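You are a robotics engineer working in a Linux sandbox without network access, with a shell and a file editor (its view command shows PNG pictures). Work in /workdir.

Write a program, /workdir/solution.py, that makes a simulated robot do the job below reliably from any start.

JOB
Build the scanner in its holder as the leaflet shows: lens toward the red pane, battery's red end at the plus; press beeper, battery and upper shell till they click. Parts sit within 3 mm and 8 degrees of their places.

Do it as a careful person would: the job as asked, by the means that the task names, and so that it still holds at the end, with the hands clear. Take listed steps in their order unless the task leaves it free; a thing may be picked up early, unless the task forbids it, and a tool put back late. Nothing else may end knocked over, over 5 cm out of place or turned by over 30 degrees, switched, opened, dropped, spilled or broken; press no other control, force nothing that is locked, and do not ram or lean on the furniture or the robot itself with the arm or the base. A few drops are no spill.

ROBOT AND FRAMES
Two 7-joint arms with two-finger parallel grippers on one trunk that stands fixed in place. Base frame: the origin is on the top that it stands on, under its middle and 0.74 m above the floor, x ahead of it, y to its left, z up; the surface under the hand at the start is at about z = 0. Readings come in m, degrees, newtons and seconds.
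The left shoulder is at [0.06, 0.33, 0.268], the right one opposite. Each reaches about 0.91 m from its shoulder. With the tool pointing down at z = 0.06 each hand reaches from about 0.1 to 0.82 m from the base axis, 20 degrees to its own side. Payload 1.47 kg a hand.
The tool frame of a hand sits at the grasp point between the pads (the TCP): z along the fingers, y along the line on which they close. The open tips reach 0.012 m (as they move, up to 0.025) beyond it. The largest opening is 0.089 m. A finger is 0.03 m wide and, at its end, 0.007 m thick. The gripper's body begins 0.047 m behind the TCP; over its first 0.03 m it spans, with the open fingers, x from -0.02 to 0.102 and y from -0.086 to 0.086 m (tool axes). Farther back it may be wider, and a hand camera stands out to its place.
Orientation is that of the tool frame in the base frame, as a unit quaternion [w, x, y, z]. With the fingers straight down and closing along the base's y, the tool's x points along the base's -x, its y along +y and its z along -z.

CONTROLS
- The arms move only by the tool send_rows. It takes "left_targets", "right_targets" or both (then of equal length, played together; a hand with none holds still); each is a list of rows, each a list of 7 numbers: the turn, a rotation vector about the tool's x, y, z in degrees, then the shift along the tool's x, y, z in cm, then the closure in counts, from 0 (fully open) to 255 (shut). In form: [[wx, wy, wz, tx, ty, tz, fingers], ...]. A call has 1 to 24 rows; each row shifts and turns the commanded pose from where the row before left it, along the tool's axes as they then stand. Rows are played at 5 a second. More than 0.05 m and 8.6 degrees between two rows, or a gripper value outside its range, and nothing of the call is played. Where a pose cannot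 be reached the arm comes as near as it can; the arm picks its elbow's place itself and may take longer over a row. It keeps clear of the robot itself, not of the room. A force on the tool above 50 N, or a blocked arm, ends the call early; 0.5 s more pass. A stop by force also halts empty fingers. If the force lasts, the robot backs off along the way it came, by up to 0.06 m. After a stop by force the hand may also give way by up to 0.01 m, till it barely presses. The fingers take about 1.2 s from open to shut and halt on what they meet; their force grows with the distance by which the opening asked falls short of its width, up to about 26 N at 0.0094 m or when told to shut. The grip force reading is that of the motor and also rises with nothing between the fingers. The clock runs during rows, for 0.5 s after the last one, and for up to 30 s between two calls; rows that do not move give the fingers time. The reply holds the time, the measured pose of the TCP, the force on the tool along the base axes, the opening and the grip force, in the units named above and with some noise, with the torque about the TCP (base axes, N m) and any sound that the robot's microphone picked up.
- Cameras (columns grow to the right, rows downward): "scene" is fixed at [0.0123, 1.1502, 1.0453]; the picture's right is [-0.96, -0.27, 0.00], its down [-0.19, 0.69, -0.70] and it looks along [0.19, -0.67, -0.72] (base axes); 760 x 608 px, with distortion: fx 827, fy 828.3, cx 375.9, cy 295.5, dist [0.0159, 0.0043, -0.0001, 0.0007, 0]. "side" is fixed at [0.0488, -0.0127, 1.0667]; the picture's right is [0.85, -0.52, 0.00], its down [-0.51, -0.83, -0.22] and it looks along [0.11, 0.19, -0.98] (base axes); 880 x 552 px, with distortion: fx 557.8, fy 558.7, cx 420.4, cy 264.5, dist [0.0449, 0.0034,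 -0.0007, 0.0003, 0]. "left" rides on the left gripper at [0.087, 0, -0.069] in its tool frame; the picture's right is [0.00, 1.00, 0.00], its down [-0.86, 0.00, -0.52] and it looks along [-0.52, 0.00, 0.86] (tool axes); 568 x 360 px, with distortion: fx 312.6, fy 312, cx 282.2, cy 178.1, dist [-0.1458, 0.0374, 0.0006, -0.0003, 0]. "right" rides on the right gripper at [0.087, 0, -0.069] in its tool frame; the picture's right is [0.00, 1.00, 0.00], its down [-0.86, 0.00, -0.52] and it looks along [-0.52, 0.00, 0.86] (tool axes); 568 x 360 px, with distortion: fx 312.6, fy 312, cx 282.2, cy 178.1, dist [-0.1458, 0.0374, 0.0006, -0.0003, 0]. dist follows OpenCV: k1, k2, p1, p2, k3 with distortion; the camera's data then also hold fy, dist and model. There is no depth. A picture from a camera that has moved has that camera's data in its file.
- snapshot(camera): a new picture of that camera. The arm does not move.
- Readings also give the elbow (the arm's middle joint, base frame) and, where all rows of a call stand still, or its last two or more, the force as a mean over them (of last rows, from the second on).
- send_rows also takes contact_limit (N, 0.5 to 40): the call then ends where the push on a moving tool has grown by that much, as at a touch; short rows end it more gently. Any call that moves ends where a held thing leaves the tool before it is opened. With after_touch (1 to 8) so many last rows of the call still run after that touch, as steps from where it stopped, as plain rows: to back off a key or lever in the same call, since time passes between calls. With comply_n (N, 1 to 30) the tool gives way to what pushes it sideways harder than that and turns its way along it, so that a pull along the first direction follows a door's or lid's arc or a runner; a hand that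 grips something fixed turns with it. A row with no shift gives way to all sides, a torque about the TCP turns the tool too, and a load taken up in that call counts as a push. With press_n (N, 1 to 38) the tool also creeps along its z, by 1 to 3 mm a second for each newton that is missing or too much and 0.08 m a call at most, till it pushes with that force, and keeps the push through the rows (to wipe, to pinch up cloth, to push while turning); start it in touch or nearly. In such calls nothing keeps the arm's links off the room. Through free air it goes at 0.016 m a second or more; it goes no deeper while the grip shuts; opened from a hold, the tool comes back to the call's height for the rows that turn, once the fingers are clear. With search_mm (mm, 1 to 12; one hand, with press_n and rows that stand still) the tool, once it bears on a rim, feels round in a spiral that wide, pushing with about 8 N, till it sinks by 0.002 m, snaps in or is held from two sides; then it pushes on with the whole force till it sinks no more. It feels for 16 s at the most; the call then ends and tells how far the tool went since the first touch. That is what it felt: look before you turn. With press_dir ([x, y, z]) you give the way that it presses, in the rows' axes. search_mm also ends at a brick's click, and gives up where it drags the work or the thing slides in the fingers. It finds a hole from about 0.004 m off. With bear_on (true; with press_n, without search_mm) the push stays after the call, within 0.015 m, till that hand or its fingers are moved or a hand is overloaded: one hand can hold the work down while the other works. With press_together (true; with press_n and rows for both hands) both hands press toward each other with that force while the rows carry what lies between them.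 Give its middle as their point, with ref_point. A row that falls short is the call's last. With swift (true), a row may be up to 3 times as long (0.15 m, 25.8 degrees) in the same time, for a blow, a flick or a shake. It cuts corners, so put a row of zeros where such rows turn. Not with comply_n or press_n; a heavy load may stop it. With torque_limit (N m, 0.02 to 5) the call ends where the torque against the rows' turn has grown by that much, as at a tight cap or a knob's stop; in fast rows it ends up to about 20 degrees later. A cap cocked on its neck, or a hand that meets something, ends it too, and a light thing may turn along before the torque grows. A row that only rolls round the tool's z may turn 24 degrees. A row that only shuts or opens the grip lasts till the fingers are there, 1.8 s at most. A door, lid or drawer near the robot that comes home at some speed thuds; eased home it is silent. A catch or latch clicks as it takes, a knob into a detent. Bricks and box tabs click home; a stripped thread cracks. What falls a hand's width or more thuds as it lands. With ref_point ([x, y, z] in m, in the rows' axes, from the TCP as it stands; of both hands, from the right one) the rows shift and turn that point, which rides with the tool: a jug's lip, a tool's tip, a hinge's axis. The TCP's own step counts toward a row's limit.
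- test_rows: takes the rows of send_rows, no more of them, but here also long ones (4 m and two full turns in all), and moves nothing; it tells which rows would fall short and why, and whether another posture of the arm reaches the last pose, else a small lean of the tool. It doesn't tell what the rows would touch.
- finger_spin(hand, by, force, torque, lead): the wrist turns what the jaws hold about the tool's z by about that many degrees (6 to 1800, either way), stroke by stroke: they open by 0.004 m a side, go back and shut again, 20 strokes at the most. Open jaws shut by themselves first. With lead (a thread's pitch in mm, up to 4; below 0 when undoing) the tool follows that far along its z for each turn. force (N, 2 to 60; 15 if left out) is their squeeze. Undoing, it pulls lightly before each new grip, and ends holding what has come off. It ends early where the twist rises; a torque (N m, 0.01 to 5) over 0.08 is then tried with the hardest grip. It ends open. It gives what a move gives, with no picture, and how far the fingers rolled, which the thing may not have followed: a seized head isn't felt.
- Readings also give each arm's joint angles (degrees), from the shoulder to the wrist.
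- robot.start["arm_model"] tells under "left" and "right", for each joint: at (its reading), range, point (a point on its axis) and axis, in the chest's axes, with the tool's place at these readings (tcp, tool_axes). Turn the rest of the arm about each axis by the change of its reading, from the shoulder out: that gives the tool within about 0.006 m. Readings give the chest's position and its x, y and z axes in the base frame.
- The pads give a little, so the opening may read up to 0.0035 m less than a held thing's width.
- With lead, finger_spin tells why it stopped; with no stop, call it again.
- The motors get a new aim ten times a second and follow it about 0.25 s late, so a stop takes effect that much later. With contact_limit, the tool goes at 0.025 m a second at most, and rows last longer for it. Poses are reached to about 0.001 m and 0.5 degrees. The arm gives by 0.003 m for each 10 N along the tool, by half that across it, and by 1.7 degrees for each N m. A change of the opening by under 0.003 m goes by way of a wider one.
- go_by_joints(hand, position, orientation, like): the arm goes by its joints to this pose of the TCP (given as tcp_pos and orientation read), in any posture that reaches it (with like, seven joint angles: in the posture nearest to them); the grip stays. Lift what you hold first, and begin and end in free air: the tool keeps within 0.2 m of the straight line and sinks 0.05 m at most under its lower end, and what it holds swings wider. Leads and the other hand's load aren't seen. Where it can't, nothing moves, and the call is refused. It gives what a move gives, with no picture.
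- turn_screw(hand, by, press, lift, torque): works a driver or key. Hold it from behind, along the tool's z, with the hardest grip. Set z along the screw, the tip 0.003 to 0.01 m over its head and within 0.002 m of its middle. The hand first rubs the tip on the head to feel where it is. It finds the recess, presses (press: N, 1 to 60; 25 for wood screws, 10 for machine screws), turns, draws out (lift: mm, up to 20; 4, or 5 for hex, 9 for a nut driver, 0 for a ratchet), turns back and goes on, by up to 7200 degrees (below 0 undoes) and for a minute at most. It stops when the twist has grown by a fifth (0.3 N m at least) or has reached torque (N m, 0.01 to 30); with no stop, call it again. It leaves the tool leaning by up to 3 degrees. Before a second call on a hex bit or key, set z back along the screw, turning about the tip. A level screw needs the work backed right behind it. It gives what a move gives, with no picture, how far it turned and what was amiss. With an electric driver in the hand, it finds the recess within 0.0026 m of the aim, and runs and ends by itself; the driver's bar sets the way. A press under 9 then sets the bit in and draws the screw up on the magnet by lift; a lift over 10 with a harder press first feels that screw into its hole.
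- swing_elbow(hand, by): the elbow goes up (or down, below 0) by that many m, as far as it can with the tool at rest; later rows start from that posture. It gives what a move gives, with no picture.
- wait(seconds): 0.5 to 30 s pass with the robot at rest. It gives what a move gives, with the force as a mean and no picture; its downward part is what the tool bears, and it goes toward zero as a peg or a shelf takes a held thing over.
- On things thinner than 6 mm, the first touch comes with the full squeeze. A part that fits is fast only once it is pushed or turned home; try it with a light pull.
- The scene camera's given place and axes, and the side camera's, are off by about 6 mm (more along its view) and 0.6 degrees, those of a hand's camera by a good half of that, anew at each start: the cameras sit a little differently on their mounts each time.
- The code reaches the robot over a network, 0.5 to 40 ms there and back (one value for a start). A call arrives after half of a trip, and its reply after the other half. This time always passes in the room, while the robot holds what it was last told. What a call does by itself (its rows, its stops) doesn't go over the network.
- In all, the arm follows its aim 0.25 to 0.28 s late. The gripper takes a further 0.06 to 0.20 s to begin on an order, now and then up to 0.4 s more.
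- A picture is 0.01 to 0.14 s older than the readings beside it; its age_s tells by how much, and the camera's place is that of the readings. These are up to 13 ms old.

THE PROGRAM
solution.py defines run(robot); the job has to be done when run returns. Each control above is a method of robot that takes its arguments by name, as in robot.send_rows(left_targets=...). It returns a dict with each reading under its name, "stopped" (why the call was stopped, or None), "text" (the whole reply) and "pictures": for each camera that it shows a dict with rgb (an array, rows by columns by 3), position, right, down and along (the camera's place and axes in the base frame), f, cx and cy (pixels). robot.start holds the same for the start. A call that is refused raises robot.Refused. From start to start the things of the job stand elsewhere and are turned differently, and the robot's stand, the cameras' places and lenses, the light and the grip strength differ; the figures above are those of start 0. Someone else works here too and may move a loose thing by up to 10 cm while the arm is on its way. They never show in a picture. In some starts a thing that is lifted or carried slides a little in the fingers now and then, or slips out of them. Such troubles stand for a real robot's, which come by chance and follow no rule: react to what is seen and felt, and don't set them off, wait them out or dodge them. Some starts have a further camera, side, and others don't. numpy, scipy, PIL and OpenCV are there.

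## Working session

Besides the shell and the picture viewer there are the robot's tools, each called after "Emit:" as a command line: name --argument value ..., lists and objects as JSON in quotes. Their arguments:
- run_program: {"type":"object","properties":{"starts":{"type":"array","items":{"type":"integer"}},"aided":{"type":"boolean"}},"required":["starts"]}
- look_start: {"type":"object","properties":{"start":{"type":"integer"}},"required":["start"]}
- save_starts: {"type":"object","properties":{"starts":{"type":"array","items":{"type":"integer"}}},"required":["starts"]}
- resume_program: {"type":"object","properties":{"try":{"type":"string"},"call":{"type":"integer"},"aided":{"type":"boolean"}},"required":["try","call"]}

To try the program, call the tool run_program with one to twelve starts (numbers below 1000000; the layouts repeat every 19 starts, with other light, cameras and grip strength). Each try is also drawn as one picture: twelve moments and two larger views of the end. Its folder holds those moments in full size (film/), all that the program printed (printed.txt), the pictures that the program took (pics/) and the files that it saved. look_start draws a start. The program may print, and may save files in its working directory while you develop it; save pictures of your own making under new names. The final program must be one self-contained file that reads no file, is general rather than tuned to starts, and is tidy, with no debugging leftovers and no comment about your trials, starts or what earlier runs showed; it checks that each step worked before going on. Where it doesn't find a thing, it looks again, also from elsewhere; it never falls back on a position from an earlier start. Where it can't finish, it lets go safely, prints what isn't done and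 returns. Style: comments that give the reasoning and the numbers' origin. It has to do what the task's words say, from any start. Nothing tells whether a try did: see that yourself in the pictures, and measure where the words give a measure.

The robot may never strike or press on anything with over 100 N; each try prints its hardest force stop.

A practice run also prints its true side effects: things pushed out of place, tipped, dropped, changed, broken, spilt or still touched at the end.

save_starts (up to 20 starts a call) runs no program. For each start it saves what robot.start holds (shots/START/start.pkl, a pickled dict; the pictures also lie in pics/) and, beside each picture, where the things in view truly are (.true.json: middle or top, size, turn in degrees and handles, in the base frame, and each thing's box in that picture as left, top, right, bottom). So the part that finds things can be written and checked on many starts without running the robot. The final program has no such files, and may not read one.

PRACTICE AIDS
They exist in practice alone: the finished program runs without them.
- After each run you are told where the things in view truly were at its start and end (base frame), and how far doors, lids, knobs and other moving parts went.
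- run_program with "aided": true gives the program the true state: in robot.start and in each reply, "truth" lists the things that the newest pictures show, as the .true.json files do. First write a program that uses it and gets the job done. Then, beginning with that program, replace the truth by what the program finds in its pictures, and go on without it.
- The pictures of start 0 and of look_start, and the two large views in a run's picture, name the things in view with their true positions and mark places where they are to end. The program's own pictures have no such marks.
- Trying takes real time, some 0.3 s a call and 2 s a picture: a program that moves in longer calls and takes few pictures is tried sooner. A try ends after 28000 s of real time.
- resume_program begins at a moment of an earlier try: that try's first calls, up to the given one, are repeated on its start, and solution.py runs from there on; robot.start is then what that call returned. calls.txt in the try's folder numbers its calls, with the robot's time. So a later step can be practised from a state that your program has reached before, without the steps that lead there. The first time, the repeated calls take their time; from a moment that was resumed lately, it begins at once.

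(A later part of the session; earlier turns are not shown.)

```bash
cd /workdir/dev; ls -la; cat mk.sh; cat hdr.py; cat kin0.py; cat vis0.py
```

```text
total 316
drwxr-xr-x 2 agent agent  4096 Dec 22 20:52 .
drwxr-xr-x 7 agent agent  4096 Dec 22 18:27 ..
-rw-r--r-- 1 agent agent  4900 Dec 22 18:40 arm0.py
-rw-r--r-- 1 agent agent 14454 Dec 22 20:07 arm1.py
-rw-r--r-- 1 agent agent  2120 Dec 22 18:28 ba2.py
-rw-r--r-- 1 agent agent 39434 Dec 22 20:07 core.py
-rw-r--r-- 1 agent agent   508 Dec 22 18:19 e1.py
-rw-r--r-- 1 agent agent  1508 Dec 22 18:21 e2.py
-rw-r--r-- 1 agent agent  1521 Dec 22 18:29 e3.py
-rw-r--r-- 1 agent agent  2314 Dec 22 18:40 e4.py
-rw-r--r-- 1 agent agent  1541 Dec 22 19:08 e5.py
-rw-r--r-- 1 agent agent  1359 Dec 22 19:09 e6.py
-rw-r--r-- 1 agent agent   374 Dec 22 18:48 f1.py
-rw-r--r-- 1 agent agent   614 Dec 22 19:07 f2.py
-rw-r--r-- 1 agent agent  1009 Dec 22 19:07 f3.py
-rw-r--r-- 1 agent agent     0 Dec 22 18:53 find0.py
-rw-r--r-- 1 agent agent  6492 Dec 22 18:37 h1.pk
-rw-r--r-- 1 agent agent  5230 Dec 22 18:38 h2.pk
-rw-r--r-- 1 agent agent    75 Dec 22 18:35 hdr.py
-rw-r--r-- 1 agent agent  3446 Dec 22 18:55 holders.pk
-rw-r--r-- 1 agent agent 10264 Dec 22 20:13 job1.py
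-rw-r--r-- 1 agent agent   176 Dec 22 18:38 k003L.npy
-rw-r--r-- 1 agent agent  4459 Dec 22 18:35 kin.py
-rw-r--r-- 1 agent agent  4384 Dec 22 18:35 kin0.py
-rw-r--r-- 1 agent agent  1018 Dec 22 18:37 m1.py
-rw-r--r-- 1 agent agent   954 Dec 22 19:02 m10.py
-rw-r--r-- 1 agent agent  1191 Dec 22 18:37 m2.py
-rw-r--r-- 1 agent agent   453 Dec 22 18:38 m3.py
-rw-r--r-- 1 agent agent  2137 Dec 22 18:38 m4.py
-rw-r--r-- 1 agent agent   366 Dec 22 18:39 m5.py
-rw-r--r-- 1 agent agent  1455 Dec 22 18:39 m6.py
-rw-r--r-- 1 agent agent   778 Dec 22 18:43 m7.py
-rw-r--r-- 1 agent agent  1433 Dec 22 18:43 m8.py
-rw-r--r-- 1 agent agent  2050 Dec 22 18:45 m9.py
-rw-r--r-- 1 agent agent  7061 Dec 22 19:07 meas.py
-rwxr-xr-x 1 agent agent    92 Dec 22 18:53 mk.sh
-rw-r--r-- 1 agent agent  4625 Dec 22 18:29 mv.py
-rw-r--r-- 1 agent agent   802 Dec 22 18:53 o1.py
-rw-r--r-- 1 agent agent   543 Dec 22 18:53 o2.py
-rw-r--r-- 1 agent agent  2507 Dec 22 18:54 o3.py
-rw-r--r-- 1 agent agent   850 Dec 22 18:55 o4.py
-rw-r--r-- 1 agent agent  1322 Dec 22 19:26 o5.py
-rw-r--r-- 1 agent agent   539 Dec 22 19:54 o6.py
-rw-r--r-- 1 agent agent   383 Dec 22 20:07 o7.py
-rw-r--r-- 1 agent agent  2166 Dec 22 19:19 p1.py
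-rw-r--r-- 1 agent agent  2488 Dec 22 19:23 p2.py
-rw-r--r-- 1 agent agent  7324 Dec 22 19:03 parts0.py
-rw-r--r-- 1 agent agent   308 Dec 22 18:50 r003.pk
-rw-r--r-- 1 agent agent   761 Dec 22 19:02 show.py
-rw-r--r-- 1 agent agent 13197 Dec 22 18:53 vis0.py
-rw-r--r-- 1 agent agent  3402 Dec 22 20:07 x1.py
-rw-r--r-- 1 agent agent  2314 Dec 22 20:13 x2.py
-rw-r--r-- 1 agent agent  2269 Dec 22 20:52 x3.py
-rw-r--r-- 1 agent agent  4148 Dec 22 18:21 xlib.py
#!/bin/bash
cd /workdir/dev
cat hdr.py kin0.py vis0.py find0.py parts0.py arm1.py > core.py
import numpy as np
import cv2
from scipy.spatial.transform import Rotation
def unit(v):
    v = np.asarray(v, float)
    return v / np.maximum(np.linalg.norm(v, axis=-1, keepdims=True), 1e-12)


def spin(axis, angle):
    """Rotation matrices about an axis (angle in degrees; both may be stacks)."""
    vec = np.asarray(axis, float) * np.radians(angle)[..., None]
    return Rotation.from_rotvec(vec.reshape(-1, 3)).as_matrix().reshape(vec.shape[:-1] + (3, 3))


def apply(R, v):
    return np.einsum("...ij,...j->...i", R, v)


def dot(a, b):
    return (a * b).sum(-1)


def wrap(angle, period=360.0):
    return (angle + period / 2) % period - period / 2


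def angle_about(axis, a, b):
    """The turn about an axis, in degrees, that takes a to b."""
    return np.degrees(np.arctan2(dot(axis, np.cross(a, b)), dot(a, b) - dot(a, axis) * dot(b, axis)))


class Kinematics:
    """Forward and inverse kinematics of one arm, from the robot's own arm model."""

    def __init__(self, model, chest, chest_axes):
        frame = np.array(chest_axes, float).T
        self.at = np.array(model["at"], float)
        self.low, self.high = np.array(model["range"], float).T
        self.points = np.array(model["point"], float) @ frame.T + chest
        self.axes = unit(np.array(model["axis"], float) @ frame.T)
        self.tcp = frame @ np.array(model["tcp"], float) + chest
        self.tool = Rotation.from_matrix(frame @ np.array(model["tool_axes"], float).T).as_matrix()
        self.shoulder = self.points[0]

    def links(self, q):
        """The motion (R, t) of each link away from the model's posture, for a stack of postures."""
        turns = spin(self.axes, np.asarray(q, float) - self.at)
        R, t, out = np.eye(3), np.zeros(3), []
        for j in range(7):
            turn = turns[..., j, :, :]
            t = t + apply(R, self.points[j] - apply(turn, self.points[j]))
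            R = R @ turn
            out.append((R, t))
        return out

    def forward(self, q):
        R, t = self.links(q)[6]
        return apply(R, self.tcp) + t, R @ self.tool

    def inverse(self, p, R, step=5.0):
        """Postures within the joint ranges that reach a pose, one family member per step of joint 7.

        With joint 7 given, the wrist's middle is known. Its distance from the shoulder gives the
        elbow's angle, and the elbow's swing follows from axes 5 and 6 being square to each other.
        """
        a, S, E, W0 = self.axes, self.shoulder, self.points[3], self.points[4]
        q7 = np.arange(self.low[6], self.high[6] + 1e-6, step)
        back = spin(a[6], self.at[6] - q7)
        G = R @ self.tool.T @ back
        W = p + apply(R @ self.tool.T, apply(back, W0 - self.points[6]) + self.points[6] - self.tcp)
        upper, fore = S - E, W0 - E
        lu, lf = np.linalg.norm(upper), np.linalg.norm(fore)
        cosine = (lu ** 2 + lf ** 2 - dot(W - S, W - S)) / (2 * lu * lf)
        now = angle_about(a[3], upper, fore)
        d4 = np.sign(now) * np.degrees(np.arccos(np.clip(cosine, -1, 1))) - now
        R4 = spin(a[3], d4)
        u, v = unit(apply(R4, fore) - upper), unit(W - S)
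        n = unit(np.cross(u, v))
        R0 = spin(n, angle_about(n, u, v))
        f, a6 = apply(R0 @ R4, a[4]), apply(G, a[5])
        C = dot(f, v) * dot(a6, v)
        A, B = dot(f, a6) - C, dot(np.cross(v, f), a6)
        ratio = -C / np.maximum(np.hypot(A, B), 1e-9)
        valid = (abs(cosine) < 1) & (abs(ratio) < 1)
        found = []
        for swing in (1, -1):
            R3 = spin(v, np.degrees(np.arctan2(B, A) + swing * np.arccos(np.clip(ratio, -1, 1)))) @ R0
            rest = np.swapaxes(R3 @ R4, 1, 2) @ G
            d5 = angle_about(a[4], a[5], apply(rest, a[5]))
            d6 = angle_about(a[5], a[4], apply(spin(a[4], -d5) @ rest, a[4]))
            a3 = apply(R3, a[2])
            for sign in (1, -1):
                d2 = sign * np.degrees(np.arccos(np.clip(dot(a[0], a3), -1, 1))) - self.at[1]
                R2 = spin(a[1], d2)
                d1 = angle_about(a[0], apply(R2, a[2]), a3)
                d3 = angle_about(a[2], a[1], apply(np.swapaxes(spin(a[0], d1) @ R2, 1, 2) @ R3, a[1]))
                q = self.at + np.stack([d1, d2, d3, d4, d5, d6, q7 - self.at[6]], 1)
                middle = (self.low + self.high) / 2
                q = middle + wrap(q - middle)
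                found.append(q[valid & np.all((q >= self.low) & (q <= self.high), 1)])
        return np.vstack(found)
MM = 1e-3
UP = np.array([0.0, 0.0, 1.0])


def turn_z(angle):
    return spin(UP, np.asarray(angle, float))


class Pose:
    """A rigid placement: rotation R and translation t."""

    def __init__(self, R=np.eye(3), t=(0, 0, 0)):
        self.R, self.t = np.array(R, float), np.array(t, float)

    @staticmethod
    def flat(x, y, z=0.0, yaw=0.0):
        return Pose(turn_z(yaw), (x, y, z))

    def __mul__(self, other):
        return Pose(self.R @ other.R, self.R @ other.t + self.t)

    def __call__(self, points):
        return np.asarray(points, float) @ self.R.T + self.t

    def inv(self):
        return Pose(self.R.T, -self.R.T @ self.t)

    def shifted(self, by):
        return Pose(self.R, self.t + by)

    @property
    def yaw(self):
        return float(np.degrees(np.arctan2(self.R[1, 0] - self.R[0, 1], self.R[0, 0] + self.R[1, 1])))

    @property
    def tilt(self):
        return float(np.degrees(np.arccos(np.clip(self.R[2, 2], -1, 1))))

    def gap(self, other):
        """Distance (m) and angle (degrees) to another pose."""
        return (float(np.linalg.norm(self.t - other.t)),
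                float(np.degrees(Rotation.from_matrix(self.R.T @ other.R).magnitude())))


def at(x, y, z=0.0, yaw=0.0):
    """A placement given in mm and degrees."""
    return Pose.flat(x * MM, y * MM, z * MM, yaw)


def rect(x0, x1, y0, y1):
    return np.array([(x0, y0), (x1, y0), (x1, y1), (x0, y1)], float)


def circle(x, y, radius, sides=24, start=0.0):
    a = np.radians(start + np.arange(sides) * 360.0 / sides)
    return np.c_[x + radius * np.cos(a), y + radius * np.sin(a)]


def inside(points, polygon):
    """Which of the 2D points lie inside the polygon."""
    a, b = polygon, np.roll(polygon, -1, 0)
    x, y = points[:, None, 0], points[:, None, 1]
    slope = (b[:, 0] - a[:, 0]) / np.where(a[:, 1] == b[:, 1], 1, b[:, 1] - a[:, 1])
    return (((a[:, 1] > y) != (b[:, 1] > y)) & (x < a[:, 0] + (y - a[:, 1]) * slope)).sum(1) % 2 == 1


class Prism:
    """An outline (mm) drawn out from z0 to z1; with z0 == z1 it is a flat mark.

    edges says which edges show in pictures: t(op), b(ottom), u(pright).
    """

    def __init__(self, outline, z0, z1, colour=None, edges="tbu", place=Pose(), side=None):
        v = np.array(outline, float) * MM
        if np.sum(v[:, 0] * np.roll(v[:, 1], -1) - v[:, 1] * np.roll(v[:, 0], -1)) < 0:
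            v = v[::-1]
        self.v, self.z0, self.z1, self.place, self.edges = v, z0 * MM, z1 * MM, place, edges
        self.colour, self.side = colour, side or colour
        self.e = np.roll(v, -1, 0) - v

    def edge_list(self):
        """(from, to, one face's normal, the other's, whether it shows only as a silhouette)."""
        n = unit(np.c_[self.e[:, 1], -self.e[:, 0], np.zeros(len(self.v))])
        flat = self.z0 == self.z1
        for i, (a, e) in enumerate(zip(self.v, self.e)):
            if "t" in self.edges:
                yield np.r_[a, self.z1], np.r_[a + e, self.z1], UP, UP if flat else n[i], False
            if "b" in self.edges and not flat:
                yield np.r_[a, self.z0], np.r_[a + e, self.z0], -UP, n[i], False
            if "u" in self.edges and not flat:
                yield np.r_[a, self.z0], np.r_[a, self.z1], n[i - 1], n[i], n[i - 1] @ n[i] > 0.6

    def hides(self, points, eye):
        """Which of the points (thing's frame) this prism hides from the eye."""
        back = self.place.inv()
        p, d = back(points), back(eye) - back(points)
        w = self.v[None] - p[:, None, :2]
        det = d[:, None, 0] * self.e[:, 1] - d[:, None, 1] * self.e[:, 0]
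        det = np.where(det == 0, 1e-15, det)
        t = (w[..., 0] * self.e[:, 1] - w[..., 1] * self.e[:, 0]) / det
        s = (w[..., 0] * d[:, None, 1] - w[..., 1] * d[:, None, 0]) / det
        z = p[:, None, 2] + t * d[:, None, 2]
        hit = ((t > 0) & (t < 1) & (s >= 0) & (s <= 1) & (z >= self.z0) & (z <= self.z1)).any(1)
        for level in (self.z0, self.z1):
            t = (level - p[:, 2]) / np.where(d[:, 2] == 0, 1e-15, d[:, 2])
            hit |= (t > 0) & (t < 1) & inside(p[:, :2] + t[:, None] * d[:, :2], self.v)
        return hit


class Shape:
    """A thing made of prisms, with points sampled along its edges."""

    def __init__(self, prisms, spacing=1.2):
        self.prisms = prisms
        self.solids = [p for p in prisms if p.z1 > p.z0]
        rows = []
        for k, prism in enumerate(prisms):
            R = prism.place.R
            for j, (a, b, n1, n2, smooth) in enumerate(prism.edge_list()):
                length = np.linalg.norm(b - a)
                count = max(1, round(length / (spacing * MM)))
                for s in (np.arange(count) + 0.5) / count:
                    rows.append(np.r_[prism.place(a + s * (b - a)), R @ (b - a) / length, R @ n1, R @ n2,
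                                      smooth, k, j])
        rows = np.array(rows).reshape(-1, 15)
        self.points, self.along, self.n1, self.n2 = (rows[:, i:i + 3] for i in (0, 3, 6, 9))
        self.smooth, self.ids = rows[:, 12] > 0, rows[:, 13:].astype(int)

    def hides(self, points, eye):
        hit = np.zeros(len(points), bool)
        for solid in self.solids:
            hit[~hit] = solid.hides(points[~hit], eye)
        return hit

    def visible(self, pose, view, others=()):
        """Indices of the edge points that the view shows, with others (shape, pose) in the way."""
        eye = pose.inv()(view.pose.t)
        f1, f2 = dot(eye - self.points, self.n1) > 0, dot(eye - self.points, self.n2) > 0
        keep = np.flatnonzero(np.where(self.smooth, f1 != f2, f1 | f2))
        keep = keep[view.shows(pose(self.points[keep]))]
        lifted = self.points[keep] + 0.05 * MM * (self.n1[keep] + self.n2[keep])
        hidden = self.hides(lifted, eye)
        for shape, place in others:
            back = place.inv()
            hidden |= shape.hides(back(pose(lifted)), back(view.pose.t))
        return keep[~hidden]


class Mount:
    """The correction of a hand camera's given place and axes, in the camera's own frame."""

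    def __init__(self):
        self.fix = Pose()


class View:
    """One picture, with its camera's geometry."""

    def __init__(self, picture, mount):
        self.rgb, self.mount = np.asarray(picture["rgb"]), mount
        axes = np.array([picture["right"], picture["down"], picture["along"]], float).T
        self.given = Pose(Rotation.from_matrix(axes).as_matrix(), picture["position"])
        self.focal = np.array([picture["f"], picture.get("fy", picture["f"])], float)
        self.centre = np.array([picture["cx"], picture["cy"]], float)
        self.dist = np.array(picture.get("dist", np.zeros(5)), float)
        self.free = np.ones(self.rgb.shape[:2], bool)
        self.image = cv2.GaussianBlur(self.rgb.astype(np.float32), (0, 0), 0.6)

    @property
    def pose(self):
        return self.given * self.mount.fix

    def project(self, points):
        q = self.pose.inv()(points)
        depth = np.maximum(q[..., 2], 1e-3)
        x, y = np.clip(q[..., 0] / depth, -2, 2), np.clip(q[..., 1] / depth, -2, 2)
        k1, k2, p1, p2, k3 = self.dist
        r = x * x + y * y
        g = 1 + r * (k1 + r * (k2 + r * k3))
        return self.centre + self.focal * np.stack([x * g + 2 * p1 * x * y + p2 * (r + 2 * x * x),
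                                                    y * g + p1 * (r + 2 * y * y) + 2 * p2 * x * y], -1)

    def rays(self, pixels):
        matrix = np.array([[self.focal[0], 0, self.centre[0]], [0, self.focal[1], self.centre[1]], [0, 0, 1]])
        xy = cv2.undistortPointsIter(np.array(pixels, float).reshape(-1, 1, 2), matrix, self.dist, None, None,
                                     (cv2.TERM_CRITERIA_COUNT, 20, 0))[:, 0]
        return np.c_[xy, np.ones(len(xy))] @ self.pose.R.T

    def on_level(self, pixels, z):
        d, eye = self.rays(pixels), self.pose.t
        return eye + d * ((z - eye[2]) / np.minimum(d[:, 2], -1e-6))[:, None]

    def shows(self, points, border=4):
        u, v = np.moveaxis(np.round(self.project(points)).astype(int), -1, 0)
        h, w = self.free.shape
        ok = (u >= border) & (u < w - border) & (v >= border) & (v < h - border)
        return ok & self.free[np.clip(v, 0, h - 1), np.clip(u, 0, w - 1)]

    def cover(self, corners):
        """Mask out what a convex body hides."""
        hull = cv2.convexHull(np.round(self.project(corners)).astype(np.int32))
        hidden = np.zeros(self.free.shape, np.uint8)
        cv2.polylines(cv2.fillConvexPoly(hidden, hull, 1), [hull], True, 1, 4)
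        self.free &= hidden == 0

    def cover_ball(self, middle, radius):
        toward = np.subtract(middle, self.pose.t)
        distance = np.linalg.norm(toward)
        if toward @ self.pose.R[:, 2] > 0.3 * distance and distance > 1.2 * radius:
            across = unit(np.cross(toward, self.pose.R[:, 0]))
            rim = apply(spin(unit(toward), np.arange(0.0, 360, 20)), across)
            self.cover(middle + rim * radius / np.sqrt(1 - (radius / distance) ** 2))

    def edge_lines(self, points, along):
        """Where edge points fall in the picture, and the unit normals of their edges there."""
        uv = self.project(points)
        tangent = unit(self.project(points + 0.2 * MM * along) - uv)
        return uv, np.c_[-tangent[:, 1], tangent[:, 0]]

    def find_edges(self, uv, normal, reach):
        """Along each normal, the offset (px) of the best colour step within reach, and its contrast."""
        steps = np.arange(-np.ceil(reach) - 1.5, np.ceil(reach) + 1.6, 0.5)
        profile = 0
        for side in (-1, 0, 1):
            where = (uv + side * normal[:, ::-1] * (1, -1))[:, None] + steps[:, None] * normal[:, None]
            profile = profile + cv2.remap(self.image, where.astype(np.float32), None, cv2.INTER_CUBIC,
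                                          borderMode=cv2.BORDER_REPLICATE) / 3
        slope = np.linalg.norm(profile[:, 2:] - profile[:, :-2], axis=2)
        left, mid, right = slope[:, :-2], slope[:, 1:-1], slope[:, 2:]
        offsets = steps[2:-2]
        merit = np.where((mid >= left) & (mid > right), mid * np.exp(-(offsets / reach) ** 2), 0)
        rows, best = np.arange(len(uv)), merit.argmax(1)
        a, b, c = left[rows, best], mid[rows, best], right[rows, best]
        offset = offsets[best] + 0.25 * np.clip((a - c) / np.minimum(a - 2 * b + c, -1e-6), -1, 1)
        # Steps count against the local brightness, since the black shells have faint edges.
        contrast = b / (profile[rows, best + 2].mean(1) + 25) * (merit[rows, best] > 0)
        return offset, contrast


FLAT = (20, 20, 1e-3, 1e-3, 1e-3, 20)
FULL_CONTRAST = 0.12


def refine(shape, pose, views, loose=FLAT, reaches=(4, 2.5, 1.5, 1.5), others=(), calibrate=False):
    """Fit a shape's edges to the views; returns the pose and the share of its edges that fit.

    loose: how far the pose may be off (mm along, degrees about the base's axes). With calibrate
    the camera's mount is fitted too.
    """
    start, mount = pose, views[0].mount
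    prior = np.r_[np.array(loose[:3]) * MM, np.radians(loose[3:])]
    prior = np.r_[prior, np.r_[5 * MM, 5 * MM, 8 * MM, np.radians([0.6] * 3)] if calibrate else [1e-9] * 6]
    share = 0.0
    for reach in reaches:
        found = []
        for view in views:
            keep = shape.visible(pose, view, others)
            if len(keep):
                uv, normal = view.edge_lines(pose(shape.points[keep]), shape.along[keep] @ pose.R.T)
                offset, contrast = view.find_edges(uv, normal, reach)
                found.append((view, shape.points[keep], uv + offset[:, None] * normal, normal,
                              np.clip(contrast / FULL_CONTRAST, 0, 1)))
        if not found:
            return pose, 0.0
        for _ in range(3):
            J, miss, weight = [], [], []
            for view, local, target, normal, strength in found:
                P, cam = pose(local), view.pose
                uv = view.project(P)
                g = np.stack([dot(view.project(P + 1e-5 * e) - uv, normal) / 1e-5 for e in np.eye(3)], 1)
                J.append(np.c_[g, np.cross(P - pose.t, g), -g @ cam.R, -np.cross(P - cam.t, g) @ cam.R])
                miss.append(dot(target - uv, normal))
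                weight.append(strength ** 2)
            J, miss, weight = np.vstack(J), np.concatenate(miss), np.concatenate(weight)
            share = float(np.mean(np.sqrt(weight) * np.exp(-(miss / 1.2) ** 2)))
            weight = weight / (1 + (miss / (0.35 * reach)) ** 2)
            off = np.r_[pose.t - start.t, Rotation.from_matrix(pose.R @ start.R.T).as_rotvec(),
                        mount.fix.t, Rotation.from_matrix(mount.fix.R).as_rotvec()]
            off[6:] *= calibrate
            A = J * prior
            step = prior * np.linalg.solve(A.T @ (A * weight[:, None]) + np.eye(12),
                                           A.T @ (weight * miss) - off / prior)
            pose = Pose(Rotation.from_rotvec(step[3:6]).as_matrix() @ pose.R, pose.t + step[:3])
            if calibrate:
                mount.fix = mount.fix * Pose(Rotation.from_rotvec(step[9:]).as_matrix(), step[6:9])
    return pose, share
```

```bash
cd /workdir/dev; cat parts0.py; cat arm1.py
```

```text
# ---------------------------------------------------------------------------------------------
# The things. Sizes are in mm, measured in the hand cameras' pictures. Each thing's frame lies
# under the middle of its bounding box; the holder shares the frame of the shell that it takes.

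OUTLINE = [(-38.3, 87.5), (-42.5, 85.1), (-52.2, 48.4), (-49.1, 43.2), (-7.7, 32.8), (2.0, 26.2), (2.0, -68.4),
           (-2.8, -75.8), (-2.8, -83.3), (1.2, -87.4), (39.2, -87.4), (43.2, -83.1), (43.2, -75.6), (38.0, -68.1),
           (38.0, 16.8), (47.2, 31.0), (51.8, 47.8), (50.8, 58.3), (42.3, 66.9)]
HEAD = at(0, 0, 0, -15)  # the scanner's head is bent against its handle
PLATE_TOP = 12.0


def block(x0, x1, y0, y1, z0, z1, colour, edges="tbu", place=Pose(), side=None):
    return Prism(rect(x0, x1, y0, y1), z0, z1, colour, edges, place, side)


def mark(outline, z, colour, place=Pose()):
    return Prism(outline, z, z, colour, "t", place)


def frame(x0, x1, y0, y1, z0, z1, place=Pose()):
    """The four thin walls of a pocket in the shell; only their crests show."""
    walls = [(x0, x0 + 1, y0, y1), (x1 - 1, x1, y0, y1), (x0, x1, y0, y0 + 1), (x0, x1, y1 - 1, y1)]
    return [block(*wall, z0, z1, "shell", "t", place) for wall in walls]


HOLDER = Shape(
    [block(-71.6, 71.5, -102.8, 106.2, 0, PLATE_TOP, "steel", ""), mark(OUTLINE, PLATE_TOP, "yellow")]
    + [Prism(circle(x, y, 5, 8), PLATE_TOP, PLATE_TOP + 11, "steel", "")
       for x, y in ((-47, 85), (-13.5, 87), (-28, 34.5), (54, 37.5), (-2.5, -61), (44, -61), (6.5, -91), (34.7, -91))])

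LOWER_WALLS = [
    [(-50.3, 54.7), (-52, 48.3), (-48.9, 43.2), (-7.5, 32.7), (2.1, 26.3), (2.1, 21.2), (4.3, 21.2), (4.3, 27.5),
     (-6.7, 34.9), (-47.1, 45.1), (-49.4, 48.9), (-48, 54.1)],
    [(2.2, 4), (2.1, -68.3), (-2.8, -75.9), (-2.8, -83.3), (1.3, -87.5), (10.5, -87.5), (10.5, -85), (2, -85),
     (-0.5, -82.4), (-0.5, -76.6), (4.4, -69), (4.5, 4)],
    [(29.7, -87.4), (39.2, -87.4), (43.1, -83.2), (43.1, -75.8), (37.9, -68.2), (37.9, 16.7), (47.3, 31.3),
     (51.8, 47.6), (50.8, 58.2), (42.6, 66.5), (24, 71.2), (23.4, 69), (41.3, 64.5), (48.6, 57.2), (49.5, 47.4),
     (45.3, 32.4), (35.6, 17.2), (35.6, -69), (40.6, -76.4), (40.6, -82.1), (38.1, -84.9), (29.7, -84.9)],
    [(15.4, 74.2), (-37.6, 87.6), (-42.2, 84.9), (-43.8, 78.8), (-41.5, 78.2), (-40.2, 83.4), (-37.4, 85),
     (14.8, 71.8)]]
LOWER = Shape(
    [Prism(OUTLINE, 1.5, 4, "shell", "b"), mark(rect(12, 28, -16.5, -5.5), 4.1, "red")]
    + frame(-52.1, -25.4, 38.4, 66.1, 4, 12, HEAD) + frame(12.7, 27.4, 2.7, 22.4, 4, 10.9)
    + [Prism(wall, 4, 15.8, "shell", "t") for wall in LOWER_WALLS]
    + [block(15, 25, y - 0.6, y + 0.6, 4, 19.7, "metal", "t") for y in (-3.2, -71.5)])

UPPER_TOP = [(-37.6, 85.6), (-41.1, 83.9), (-50.4, 48.6), (-48.0, 44.6), (-7.1, 34.3), (3.6, 27.0), (3.6, -68.8),
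             (-1.2, -76.2), (-1.2, -82.6), (1.9, -85.9), (38.4, -85.9), (41.6, -82.5), (41.6, -76.0),
             (36.4, -68.5), (36.4, 17.3), (45.7, 31.6), (50.2, 48.0), (49.3, 57.6), (41.5, 65.4)]
UPPER = Shape(
    [Prism(OUTLINE, 0, 15.5, "shell", "tb"), Prism(UPPER_TOP, 15.5, 17, "shell", ""),
     mark(rect(-22, 22, -9, 9), 17.1, "white", at(0.4, 54.2, 0, -15))]
    + [mark(rect(9.2, 31.3, -10.9 - 8 * k, -7.9 - 8 * k), 17.1, "shell") for k in range(7)])

LENS_FACE = at(-10.3, 0, 11) * Pose(spin([0, 1, 0], -90.0))
ENGINE = Shape([block(-10.3, 10.3, -10.75, 10.75, 0, 22, "metal"), mark(rect(-10.3, -3.7, -9.5, 9.5), 22.1, "black"),
                Prism(rect(-9.5, 9.5, -9.5, 9.5), 0.1, 0.1, "black", "", LENS_FACE)])
BOARD = Shape(
    [block(-25.6, 25.6, -12.6, 12.6, 0, 1.6, "green", "t")]
    + [mark(circle(x, y, 2.4), 1.6, "green") for x, y in ((-20.7, -6.0), (20.45, 3.9))]
    + [mark(rect(*chip), 2.4, "black")
       for chip in ((-23.6, -18.5, 1.4, 8.7), (18.9, 23.1, -9.7, -4.4), (1.8, 9, 7.8, 11.1))]
    + [Prism(circle(9, -2, 8), 1.6, 6, "steel", "t"), mark(circle(9, -2, 6.3), 6.1, "green"),
       block(-15.5, -1.8, -7.7, 7.7, 1.6, 17, "metal", "tu")])
BEEPER = Shape([Prism(circle(0, 0, 5.45), 0, 16, "black"), mark(circle(0, 0, 1.75, 12), 16.1, "yellow")])
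SWITCH = Shape([block(-4.5, 4.5, -7, 7, 0, 21, "white")])
TRIGGER = Shape([Prism([(8.4, -10.8), (8.4, 10.8), (4.5, 10.8), (4.5, 7.3), (-4.4, 7.3), (-5.6, 1.1), (-8.7, -6.1),
                        (-8.3, -7.3), (4.5, -7.3), (4.5, -10.8)], 0, 22, "orange")])
PANE = Shape([block(-14.9, 14.9, -1.9, 1.9, 0, 23, "ruby")])
LENS = Shape([block(-6.9, 6.9, -1.9, 1.9, 0, 23, "lime")])
CONTACT = Shape([block(-11.9, 11.9, -1.9, 1.9, 0, 23, "metal")])
BATTERY_AXIS = at(0, 0, 9) * Pose(spin([1, 0, 0], -90.0))
BATTERY = Shape([Prism(circle(0, 0, 9), -32.5, 20, "blue", place=BATTERY_AXIS),
                 Prism(circle(0, 0, 9), 20, 32.5, "red", place=BATTERY_AXIS)])
RACK = Shape([block(-55, 55, -70, 70, 0, 8, "wood", "t")]
             + [block(x, x + 4, -28, 28, 8, 13, "wood", "t") for x in (16.9, 40.6)])

# The leaflet is a leaning sheet; its frame lies under the middle of its lower edge.
LEAFLET_WIDTH, LEAFLET_HEIGHT, LEAFLET_SLOPE = 420.0, 265.0, np.radians(60)
LEAFLET = Shape([mark(rect(-LEAFLET_WIDTH / 2, LEAFLET_WIDTH / 2, 0, LEAFLET_HEIGHT / np.sin(LEAFLET_SLOPE)), 0,
                      "paper", Pose(spin([1, 0, 0], np.degrees(LEAFLET_SLOPE))))], spacing=5)


class Part:
    """A part of the scanner.

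    seat: its place in the lower shell's frame. grip: where the middle between the fingertips goes,
    with the fingers closing along its y. width: what they meet there (mm). period: the turn that
    leaves the part looking the same. in_rack: where the rack keeps it.
    """

    def __init__(self, name, shape, seat, grip, width, period=360, in_rack=None):
        self.name, self.shape, self.seat, self.grip = name, shape, seat, grip
        self.width, self.period, self.in_rack = width * MM, period, in_rack

    def twins(self, pose):
        """All poses in which the part looks as it does in this one."""
        return [pose * at(0, 0, 0, turn) for turn in range(0, 360, self.period)]


# The seated parts stand 9 to 11 mm over the shell's wall, so the fingertips take their top 8 mm.
# The grips are set off sideways where the 30 mm wide fingers would land on a neighbour, and the
# plates are held by their ends because no finger fits in beside their faces.
LOWER_SHELL = Part("lower shell", LOWER, at(0, 0, 0), at(20, -25, 4, 90), 36)
UPPER_SHELL = Part("upper shell", UPPER, at(0, 0, 15), at(20, -10, 5, 90), 36)
PARTS = [
    LOWER_SHELL,
    Part("scan engine", ENGINE, HEAD * at(-38.78, 52.27, 4), at(0, 0, 14, 90), 20.6),
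    Part("red pane", PANE, HEAD * at(-57.5, 52.27, 4, 90), at(0, 4, 15, 90), 30, 180, at(-24.6, -45, 8)),
    Part("lamp lens", LENS, HEAD * at(0.15, 70.1, 4), at(0, 0, 15, 90), 14, 180, at(-24.6, 0, 8)),
    Part("board", BOARD, HEAD * at(3.78, 52.3, 8), at(-8.65, -3, 10, 90), 13.7),
    Part("beeper", BEEPER, HEAD * at(12.78, 50.3, 9.6), at(7, -0.4, 10.5, -3), 11, 30),
    Part("switch", SWITCH, at(20, 12.56, 4), at(0, 3, 14, 90), 9, 180),
    Part("trigger", TRIGGER, at(0.45, 12.56, 4), at(-2, 0, 14), 21.6),
    Part("battery", BATTERY, at(20.04, -37.2, 6.6), at(0, 0, 6, 90), 18, 360, at(30.7, 0, 8)),
    Part("contact plate", CONTACT, at(20.08, -82.2, 4), at(0, -4, 15, 90), 24, 180, at(-24.6, 45, 8)),
    UPPER_SHELL,
]
# ---------------------------------------------------------------------------------------------
# The arms

FINGERS_DOWN = np.diag([-1.0, 1.0, -1.0])
OPEN = 0.0888
# The gripper, measured: its opening (mm) at each closure, and how far the tips then reach beyond
# the TCP, from touching the table.
COUNTS = (250, 225, 210, 190, 170, 150, 100, 0)
OPENINGS = (1.7, 10.4, 15.9, 22.7, 29.8, 36.8, 54.0, 88.8)
TIP_REACH = (24.7, 25.0, 25.2, 25.3, 25.1, 24.6, 22.5, 12.5)
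SHUT = 255
TRAVEL_HEIGHT = 0.125  # of the TCP: a held part then clears the finished scanner by 4 cm
# Balls that wrap the gripper: x, y, z in the tool frame and radius. They stand for the housing,
# the camera on its bracket and the box opposite it.
HAND_BALLS = np.array([(0, 0, -0.20, 0.042), (0, 0, -0.155, 0.042), (0, 0.02, -0.11, 0.04),
                       (0, -0.02, -0.11, 0.04), (0, 0.03, -0.07, 0.026), (0, -0.03, -0.07, 0.026),
                       (0.09, 0, -0.078, 0.024), (0.058, 0, -0.11, 0.02), (-0.052, 0, -0.11, 0.028)])
# The same for the robot's own stand at the base origin: foot, bracket and the pole that leans back.
STAND_BALLS = np.array([(0, 0, 0.02, 0.045), (0, 0, 0.06, 0.04)]
                       + [(x, 0, 0.095, 0.028) for x in (0.035, 0, -0.04, -0.07)]
                       + [(-0.01 - 0.2 * (z - 0.1), 0, z, 0.018) for z in np.arange(0.13, 0.9, 0.03)])


class Failed(Exception):
    """A step did not work out; the text says how."""


def tip_reach(width):
    return float(np.interp(width / MM, OPENINGS, TIP_REACH)) * MM


def hand_pose(position, heading, lean=0.0):
    """Fingers down with the camera's side toward heading; lean swings the camera up and over."""
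    return Pose(turn_z(heading - 180) @ spin([0, 1, 0], lean) @ FINGERS_DOWN, position)


def finger_boxes(width):
    """The corners, in the tool frame, of the boxes that wrap both fingers: pad, rib and linkage."""
    tip, half = tip_reach(width), width / 2
    spans = [(0.016, 0, 0.0075, 0, 0.045), (0.015, 0, 0.014, 0.015, 0.05), (0.02, 0.002, 0.024, 0.032, 0.07),
             (0.02, 0.01, 0.05, 0.047, 0.07)]
    return [np.array([(sx * x, side * (half + y), tip - z) for sx in (1, -1) for y in (y0, y1) for z in (z0, z1)])
            for x, y0, y1, z0, z1 in spans for side in (1, -1)]


class Arm:
    def __init__(self, cell, name):
        start = cell.reading
        self.cell, self.name, self.mount = cell, name, Mount()
        self.kin = kin = Kinematics(start["arm_model"][name], np.array(start["chest position"]), start["chest axes"])
        self.side = np.sign(kin.shoulder[1])
        self.closure, self.rest = 0, self.q
        self.hand_in_camera = View(start["pictures"][name], self.mount).given.inv() * self.pose
        S, E, W, a = kin.shoulder, kin.points[3], kin.points[4], kin.axes
        upper, fore = unit(kin.points[2] - S), a[4] * np.sign(a[4] @ (E - W))
        # (link, middle, radius) of the balls that wrap the arm, sized from the pictures.
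        self.balls = [(0, S - UP * d, 0.05) for d in (0.07, 0.12, 0.17, 0.22)]
        self.balls += [(0, S + a[1] * d, 0.055) for d in (-0.045, 0.045)]
        self.balls += [(1, S + upper * d, 0.05) for d in (0.08, 0.15, 0.22)]
        self.balls += [(2, E + a[3] * d, 0.055) for d in (-0.04, 0.04)]
        self.balls += [(4, W + fore * d, 0.05) for d in (0.28, 0.21, 0.14, 0.07)]
        self.balls += [(5, W + a[5] * d, 0.045) for d in (-0.025, 0.025)]
        self.balls += [(6, kin.tcp - kin.tool[:, 2] * 0.25, 0.045)]

    def read(self, what):
        return self.cell.reading[f"{self.name}_{what}"]

    @property
    def q(self):
        return np.array(self.read("joint angles"), float)

    @property
    def pose(self):
        w, x, y, z = self.read("orientation")
        return Pose(Rotation.from_quat([x, y, z, w]).as_matrix(), self.read("tcp_pos"))

    @property
    def width(self):
        return self.read("width")

    @property
    def other(self):
        return next(arm for arm in self.cell.arms if arm is not self)

    # Planning

    def body(self, q, width=OPEN):
        """Middles and radii of the balls round arm, hand and (the last four) fingers."""
        links = self.kin.links(q)
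        arm = [apply(links[k][0], c) + links[k][1] for k, c, _ in self.balls]
        fingers = [(0, s * (width / 2 + out), z, r) for out, z, r in ((0.017, -0.04, 0.024), (0.0, 0.005, 0.018))
                   for s in (1, -1)]
        hand = np.vstack([HAND_BALLS, fingers])
        R, t = links[6]
        tool = [apply(R, self.kin.tool @ c + self.kin.tcp) + t for c in hand[:, :3]]
        return np.stack(arm + tool, -2), np.r_[[r for _, _, r in self.balls], hand[:, 3]]

    def clearance(self, q, width):
        """The least gap (m) to the room, the stand, the resting other arm and itself, for each posture."""
        c, r = self.body(q, width)
        oc, orad = self.other.body(self.other.rest)

        def gap(own, middles, radii):
            return np.linalg.norm(c[:, own, None] - middles, axis=-1) - r[own, None] - radii

        moving, wrist, hand = slice(6, None), slice(15, None), slice(18, None)
        spared = np.r_[np.zeros(24), 0.018, 0.018, 0.018, np.full(4, 0.008)]
        gaps = [gap(moving, oc, orad + 0.038) + spared[moving, None],
                gap(moving, STAND_BALLS[:, :3], STAND_BALLS[:, 3]),
                gap(wrist, c[:, None, :8], r[:8] + 0.024) + spared[wrist, None],
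                gap(hand, c[:, None, 11:13], r[11:13]),
                c[:, 6:-4, 2] - r[6:-4] - 0.02,
                self.cell.room_distance(c[:, moving]) - r[moving]]
        return np.min([g.reshape(len(c), -1).min(1) for g in gaps], 0)

    def strain(self, q):
        """How poor a posture is for straight moves: near a joint's end, or near a singular one."""
        spare = np.minimum(q - self.kin.low, self.kin.high - q)
        cost = (np.clip(1 - spare / (30, 30, 30, 14, 20, 20, 30), 0, 1) ** 2).sum(1) * 6
        cost += 6 * np.clip(1 - abs(q[:, 5]) / 28, 0, 1) ** 2 + 3 * np.clip(1 - q[:, 3] / 45, 0, 1) ** 2
        return cost + (q[:, 2] / 70) ** 2  # a swung elbow is kept for places that need it

    def postures(self, pose, width):
        """The clear postures for a pose and their costs."""
        q = self.kin.inverse(pose.t, pose.R)
        q = q[(abs(q[:, 2]) < 120) & (q[:, 5] > 10)]
        if not len(q):
            return q, np.zeros(0)
        room = self.clearance(q, width)
        cost = self.strain(q) + 2 * np.clip(1 - room / 0.03, 0, 1) ** 2
        return q[room > 0.004], cost[room > 0.004]

    def plan(self, poses, width):
        """The cost and the first posture of the best way through poses that follow each other closely."""
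        q, cost = self.postures(poses[-1], width)
        for pose in poses[-2::-1]:
            before, own = self.postures(pose, width)
            if not len(q) or not len(before):
                return np.inf, None
            jump = abs(before[:, None] - q).max(2)
            q, cost = before, own + np.where(jump < 50, cost + (jump / 50) ** 2, np.inf).min(1)
        if not len(q):
            return np.inf, None
        return cost.min() / len(poses), q[cost.argmin()]

    def is_clear(self, a, b):
        """Whether the straight way between two postures keeps off everything."""
        q = np.linspace(a, b, int(abs(b - a).max() / 4) + 3)
        room, height = self.clearance(q, self.width), self.kin.forward(q)[0][:, 2]
        # Ends that are tight themselves may be left and reached as tightly.
        inward = np.minimum(np.linalg.norm(q - a, axis=1), np.linalg.norm(q - b, axis=1))
        need = np.minimum(min(room[0], room[-1]) - 0.003 + inward * 0.0005, 0.02)
        return bool(np.all(room >= need) and height.min() >= min(height[0], height[-1], TRAVEL_HEIGHT) - 0.012)

    def route(self, goal):
        """Postures that lead to the goal: straight if that is clear, else by random detours."""
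        start = self.q
        if self.is_clear(start, goal):
            return [goal]
        spread = np.maximum(abs(goal - start) * 0.3, (25, 20, 15, 25, 20, 25, 30))
        vias = (start + goal) / 2 + self.cell.random.normal(size=(400, 7)) * spread
        vias = vias[np.all((vias > self.kin.low + 5) & (vias < self.kin.high - 5), 1)]
        vias = vias[(self.clearance(vias, self.width) > 0.03) & (self.kin.forward(vias)[0][:, 2] > TRAVEL_HEIGHT)]
        vias = sorted(vias, key=lambda v: np.linalg.norm(v - start) + np.linalg.norm(v - goal))
        outward, inward = [], []
        for via in vias[:150]:
            out, back = self.is_clear(start, via), self.is_clear(via, goal)
            if out and back:
                return [via, goal]
            outward += [via] * out
            inward += [via] * back
        for a in outward[:12]:
            for b in inward[:12]:
                if self.is_clear(a, b):
                    return [a, b, goal]
        raise Failed(f"the {self.name} arm finds no clear way")

    # Moving

    def go_by_joints(self, q, pose=None):
        """One joint move, split where the tool would swing wide, so the robot takes it as planned."""
        way = self.kin.forward(np.linspace(self.q, q, 9))[0]
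        if np.linalg.norm(way - np.linspace(way[0], way[-1], 9), axis=1).max() > 0.15:
            self.go_by_joints((self.q + q) / 2)
            return self.go_by_joints(q, pose)
        pose = pose or Pose(*self.kin.forward(q)[::-1])
        x, y, z, w = Rotation.from_matrix(pose.R).as_quat()
        try:
            self.cell.call("go_by_joints", hand=self.name, position=pose.t.tolist(), orientation=[w, x, y, z],
                           like=q.tolist())
        except Failed:
            print('REFUSED',self.q,q)
            # Rows can trace the same way; only the elbow is then left to the robot.
            for p, R in zip(*self.kin.forward(np.linspace(self.q, q, int(abs(q - self.q).max() / 25) + 2)[1:-1])):
                self.move(Pose(R, p), step=0.04, settle=0)
            self.move(pose, step=0.04)
        if self.pose.gap(pose)[0] > 0.01:
            raise Failed(f"the {self.name} arm was stopped on its way")

    def travel(self, pose, q=None):
        """Go to a pose in free air, with the other arm out of the way."""
        if q is None:
            q = self.plan([pose], self.width)[1]
        if q is None:
            raise Failed(f"the {self.name} arm cannot get there")
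        self.other.park()
        self.rise()
        for via in self.route(q)[:-1]:
            self.go_by_joints(via)
        self.go_by_joints(q, pose)

    def park(self):
        if abs(self.q - self.rest).max() > 10:
            self.rise()
            for via in self.route(self.rest):
                self.go_by_joints(via)

    def rise(self, height=TRAVEL_HEIGHT):
        if self.pose.t[2] < height - 0.01:
            self.move(self.pose.shifted(UP * (height - self.pose.t[2])), settle=0)

    def send(self, rows, **options):
        return self.cell.call("send_rows", **{self.name + "_targets": [[*map(float, row), self.closure]
                                                                      for row in rows]}, **options)

    def move(self, target, step=0.025, settle=1, **options):
        """A straight move; settle adds still rows so the arm has arrived when the call returns."""
        now = self.pose
        distance, angle = now.gap(target)
        count = int(np.clip(np.ceil(max(distance / step, angle / 7)), 1, 24 - settle))
        turn = Rotation.from_matrix(now.R.T @ target.R).as_rotvec() / count
        shift = now.R.T @ (target.t - now.t) / count
        rows = [np.r_[np.degrees(turn), 100 * Rotation.from_rotvec(-k * turn).apply(shift)] for k in range(count)]
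        return self.send(rows + [np.zeros(6)] * settle, **options)

    def align(self, target):
        """Move and correct once or twice: the joints' friction leaves about 0.5 mm after each move."""
        for _ in range(3):
            self.move(target)
            distance, angle = self.pose.gap(target)
            if distance < 0.6 * MM and angle < 0.4:
                break

    def feel(self, target, limit, step=0.002):
        """Move gently toward a target; tells whether something stopped the hand by that force."""
        return bool(self.move(target, step=step, settle=0, contact_limit=limit)["stopped"])

    def set_fingers(self, closure):
        self.closure = int(round(closure))
        self.send([np.zeros(6)] * 2)

    def open_to(self, width):
        self.set_fingers(np.interp(width / MM, OPENINGS, COUNTS))

    def look(self):
        """A picture from the hand's camera, with the robot itself masked out."""
        view = View(self.cell.call("snapshot", camera=self.name)["pictures"][self.name], self.mount)
        view.hand = view.given * self.hand_in_camera
        for box in finger_boxes(self.width):
            view.cover(view.hand(box))
        balls = [STAND_BALLS] + [np.c_[arm.body(arm.q)][:18 if arm is self else None] for arm in self.cell.arms]
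        for x, y, z, radius in np.vstack(balls):
            view.cover_ball((x, y, z), radius + 0.004)
        return view


class Cell:
    """The robot with its newest readings, and what stands in the arms' way."""

    def __init__(self, robot):
        self.robot, self.reading = robot, dict(robot.start)
        self.random = np.random.default_rng(0)
        self.leaflet = None
        self.arms = [Arm(self, "left"), Arm(self, "right")]

    def call(self, control, **arguments):
        try:
            reply = getattr(self.robot, control)(**arguments)
        except self.robot.Refused as refusal:
            raise Failed(f"{control} was refused: {refusal}") from None
        self.reading.update(reply)
        return reply

    def room_distance(self, points):
        """How far points are from the leaflet and from the wall behind the table."""
        if self.leaflet is None:
            # Until it is found, it may stand anywhere in the far half of the table.
            gap = np.maximum(0.38 - points[..., 0], points[..., 2] - LEAFLET_HEIGHT * MM)
        else:
            x, y, z = np.moveaxis(self.leaflet.inv()(points), -1, 0)
            face = z * np.cos(LEAFLET_SLOPE) - y * np.sin(LEAFLET_SLOPE)
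            across = np.maximum(face, z - LEAFLET_HEIGHT * MM)
            beside = abs(x) - LEAFLET_WIDTH * MM / 2
            gap = np.where((across > 0) & (beside > 0), np.hypot(across, beside), np.maximum(across, beside))
        return np.minimum(gap, 0.72 - points[..., 0])
```

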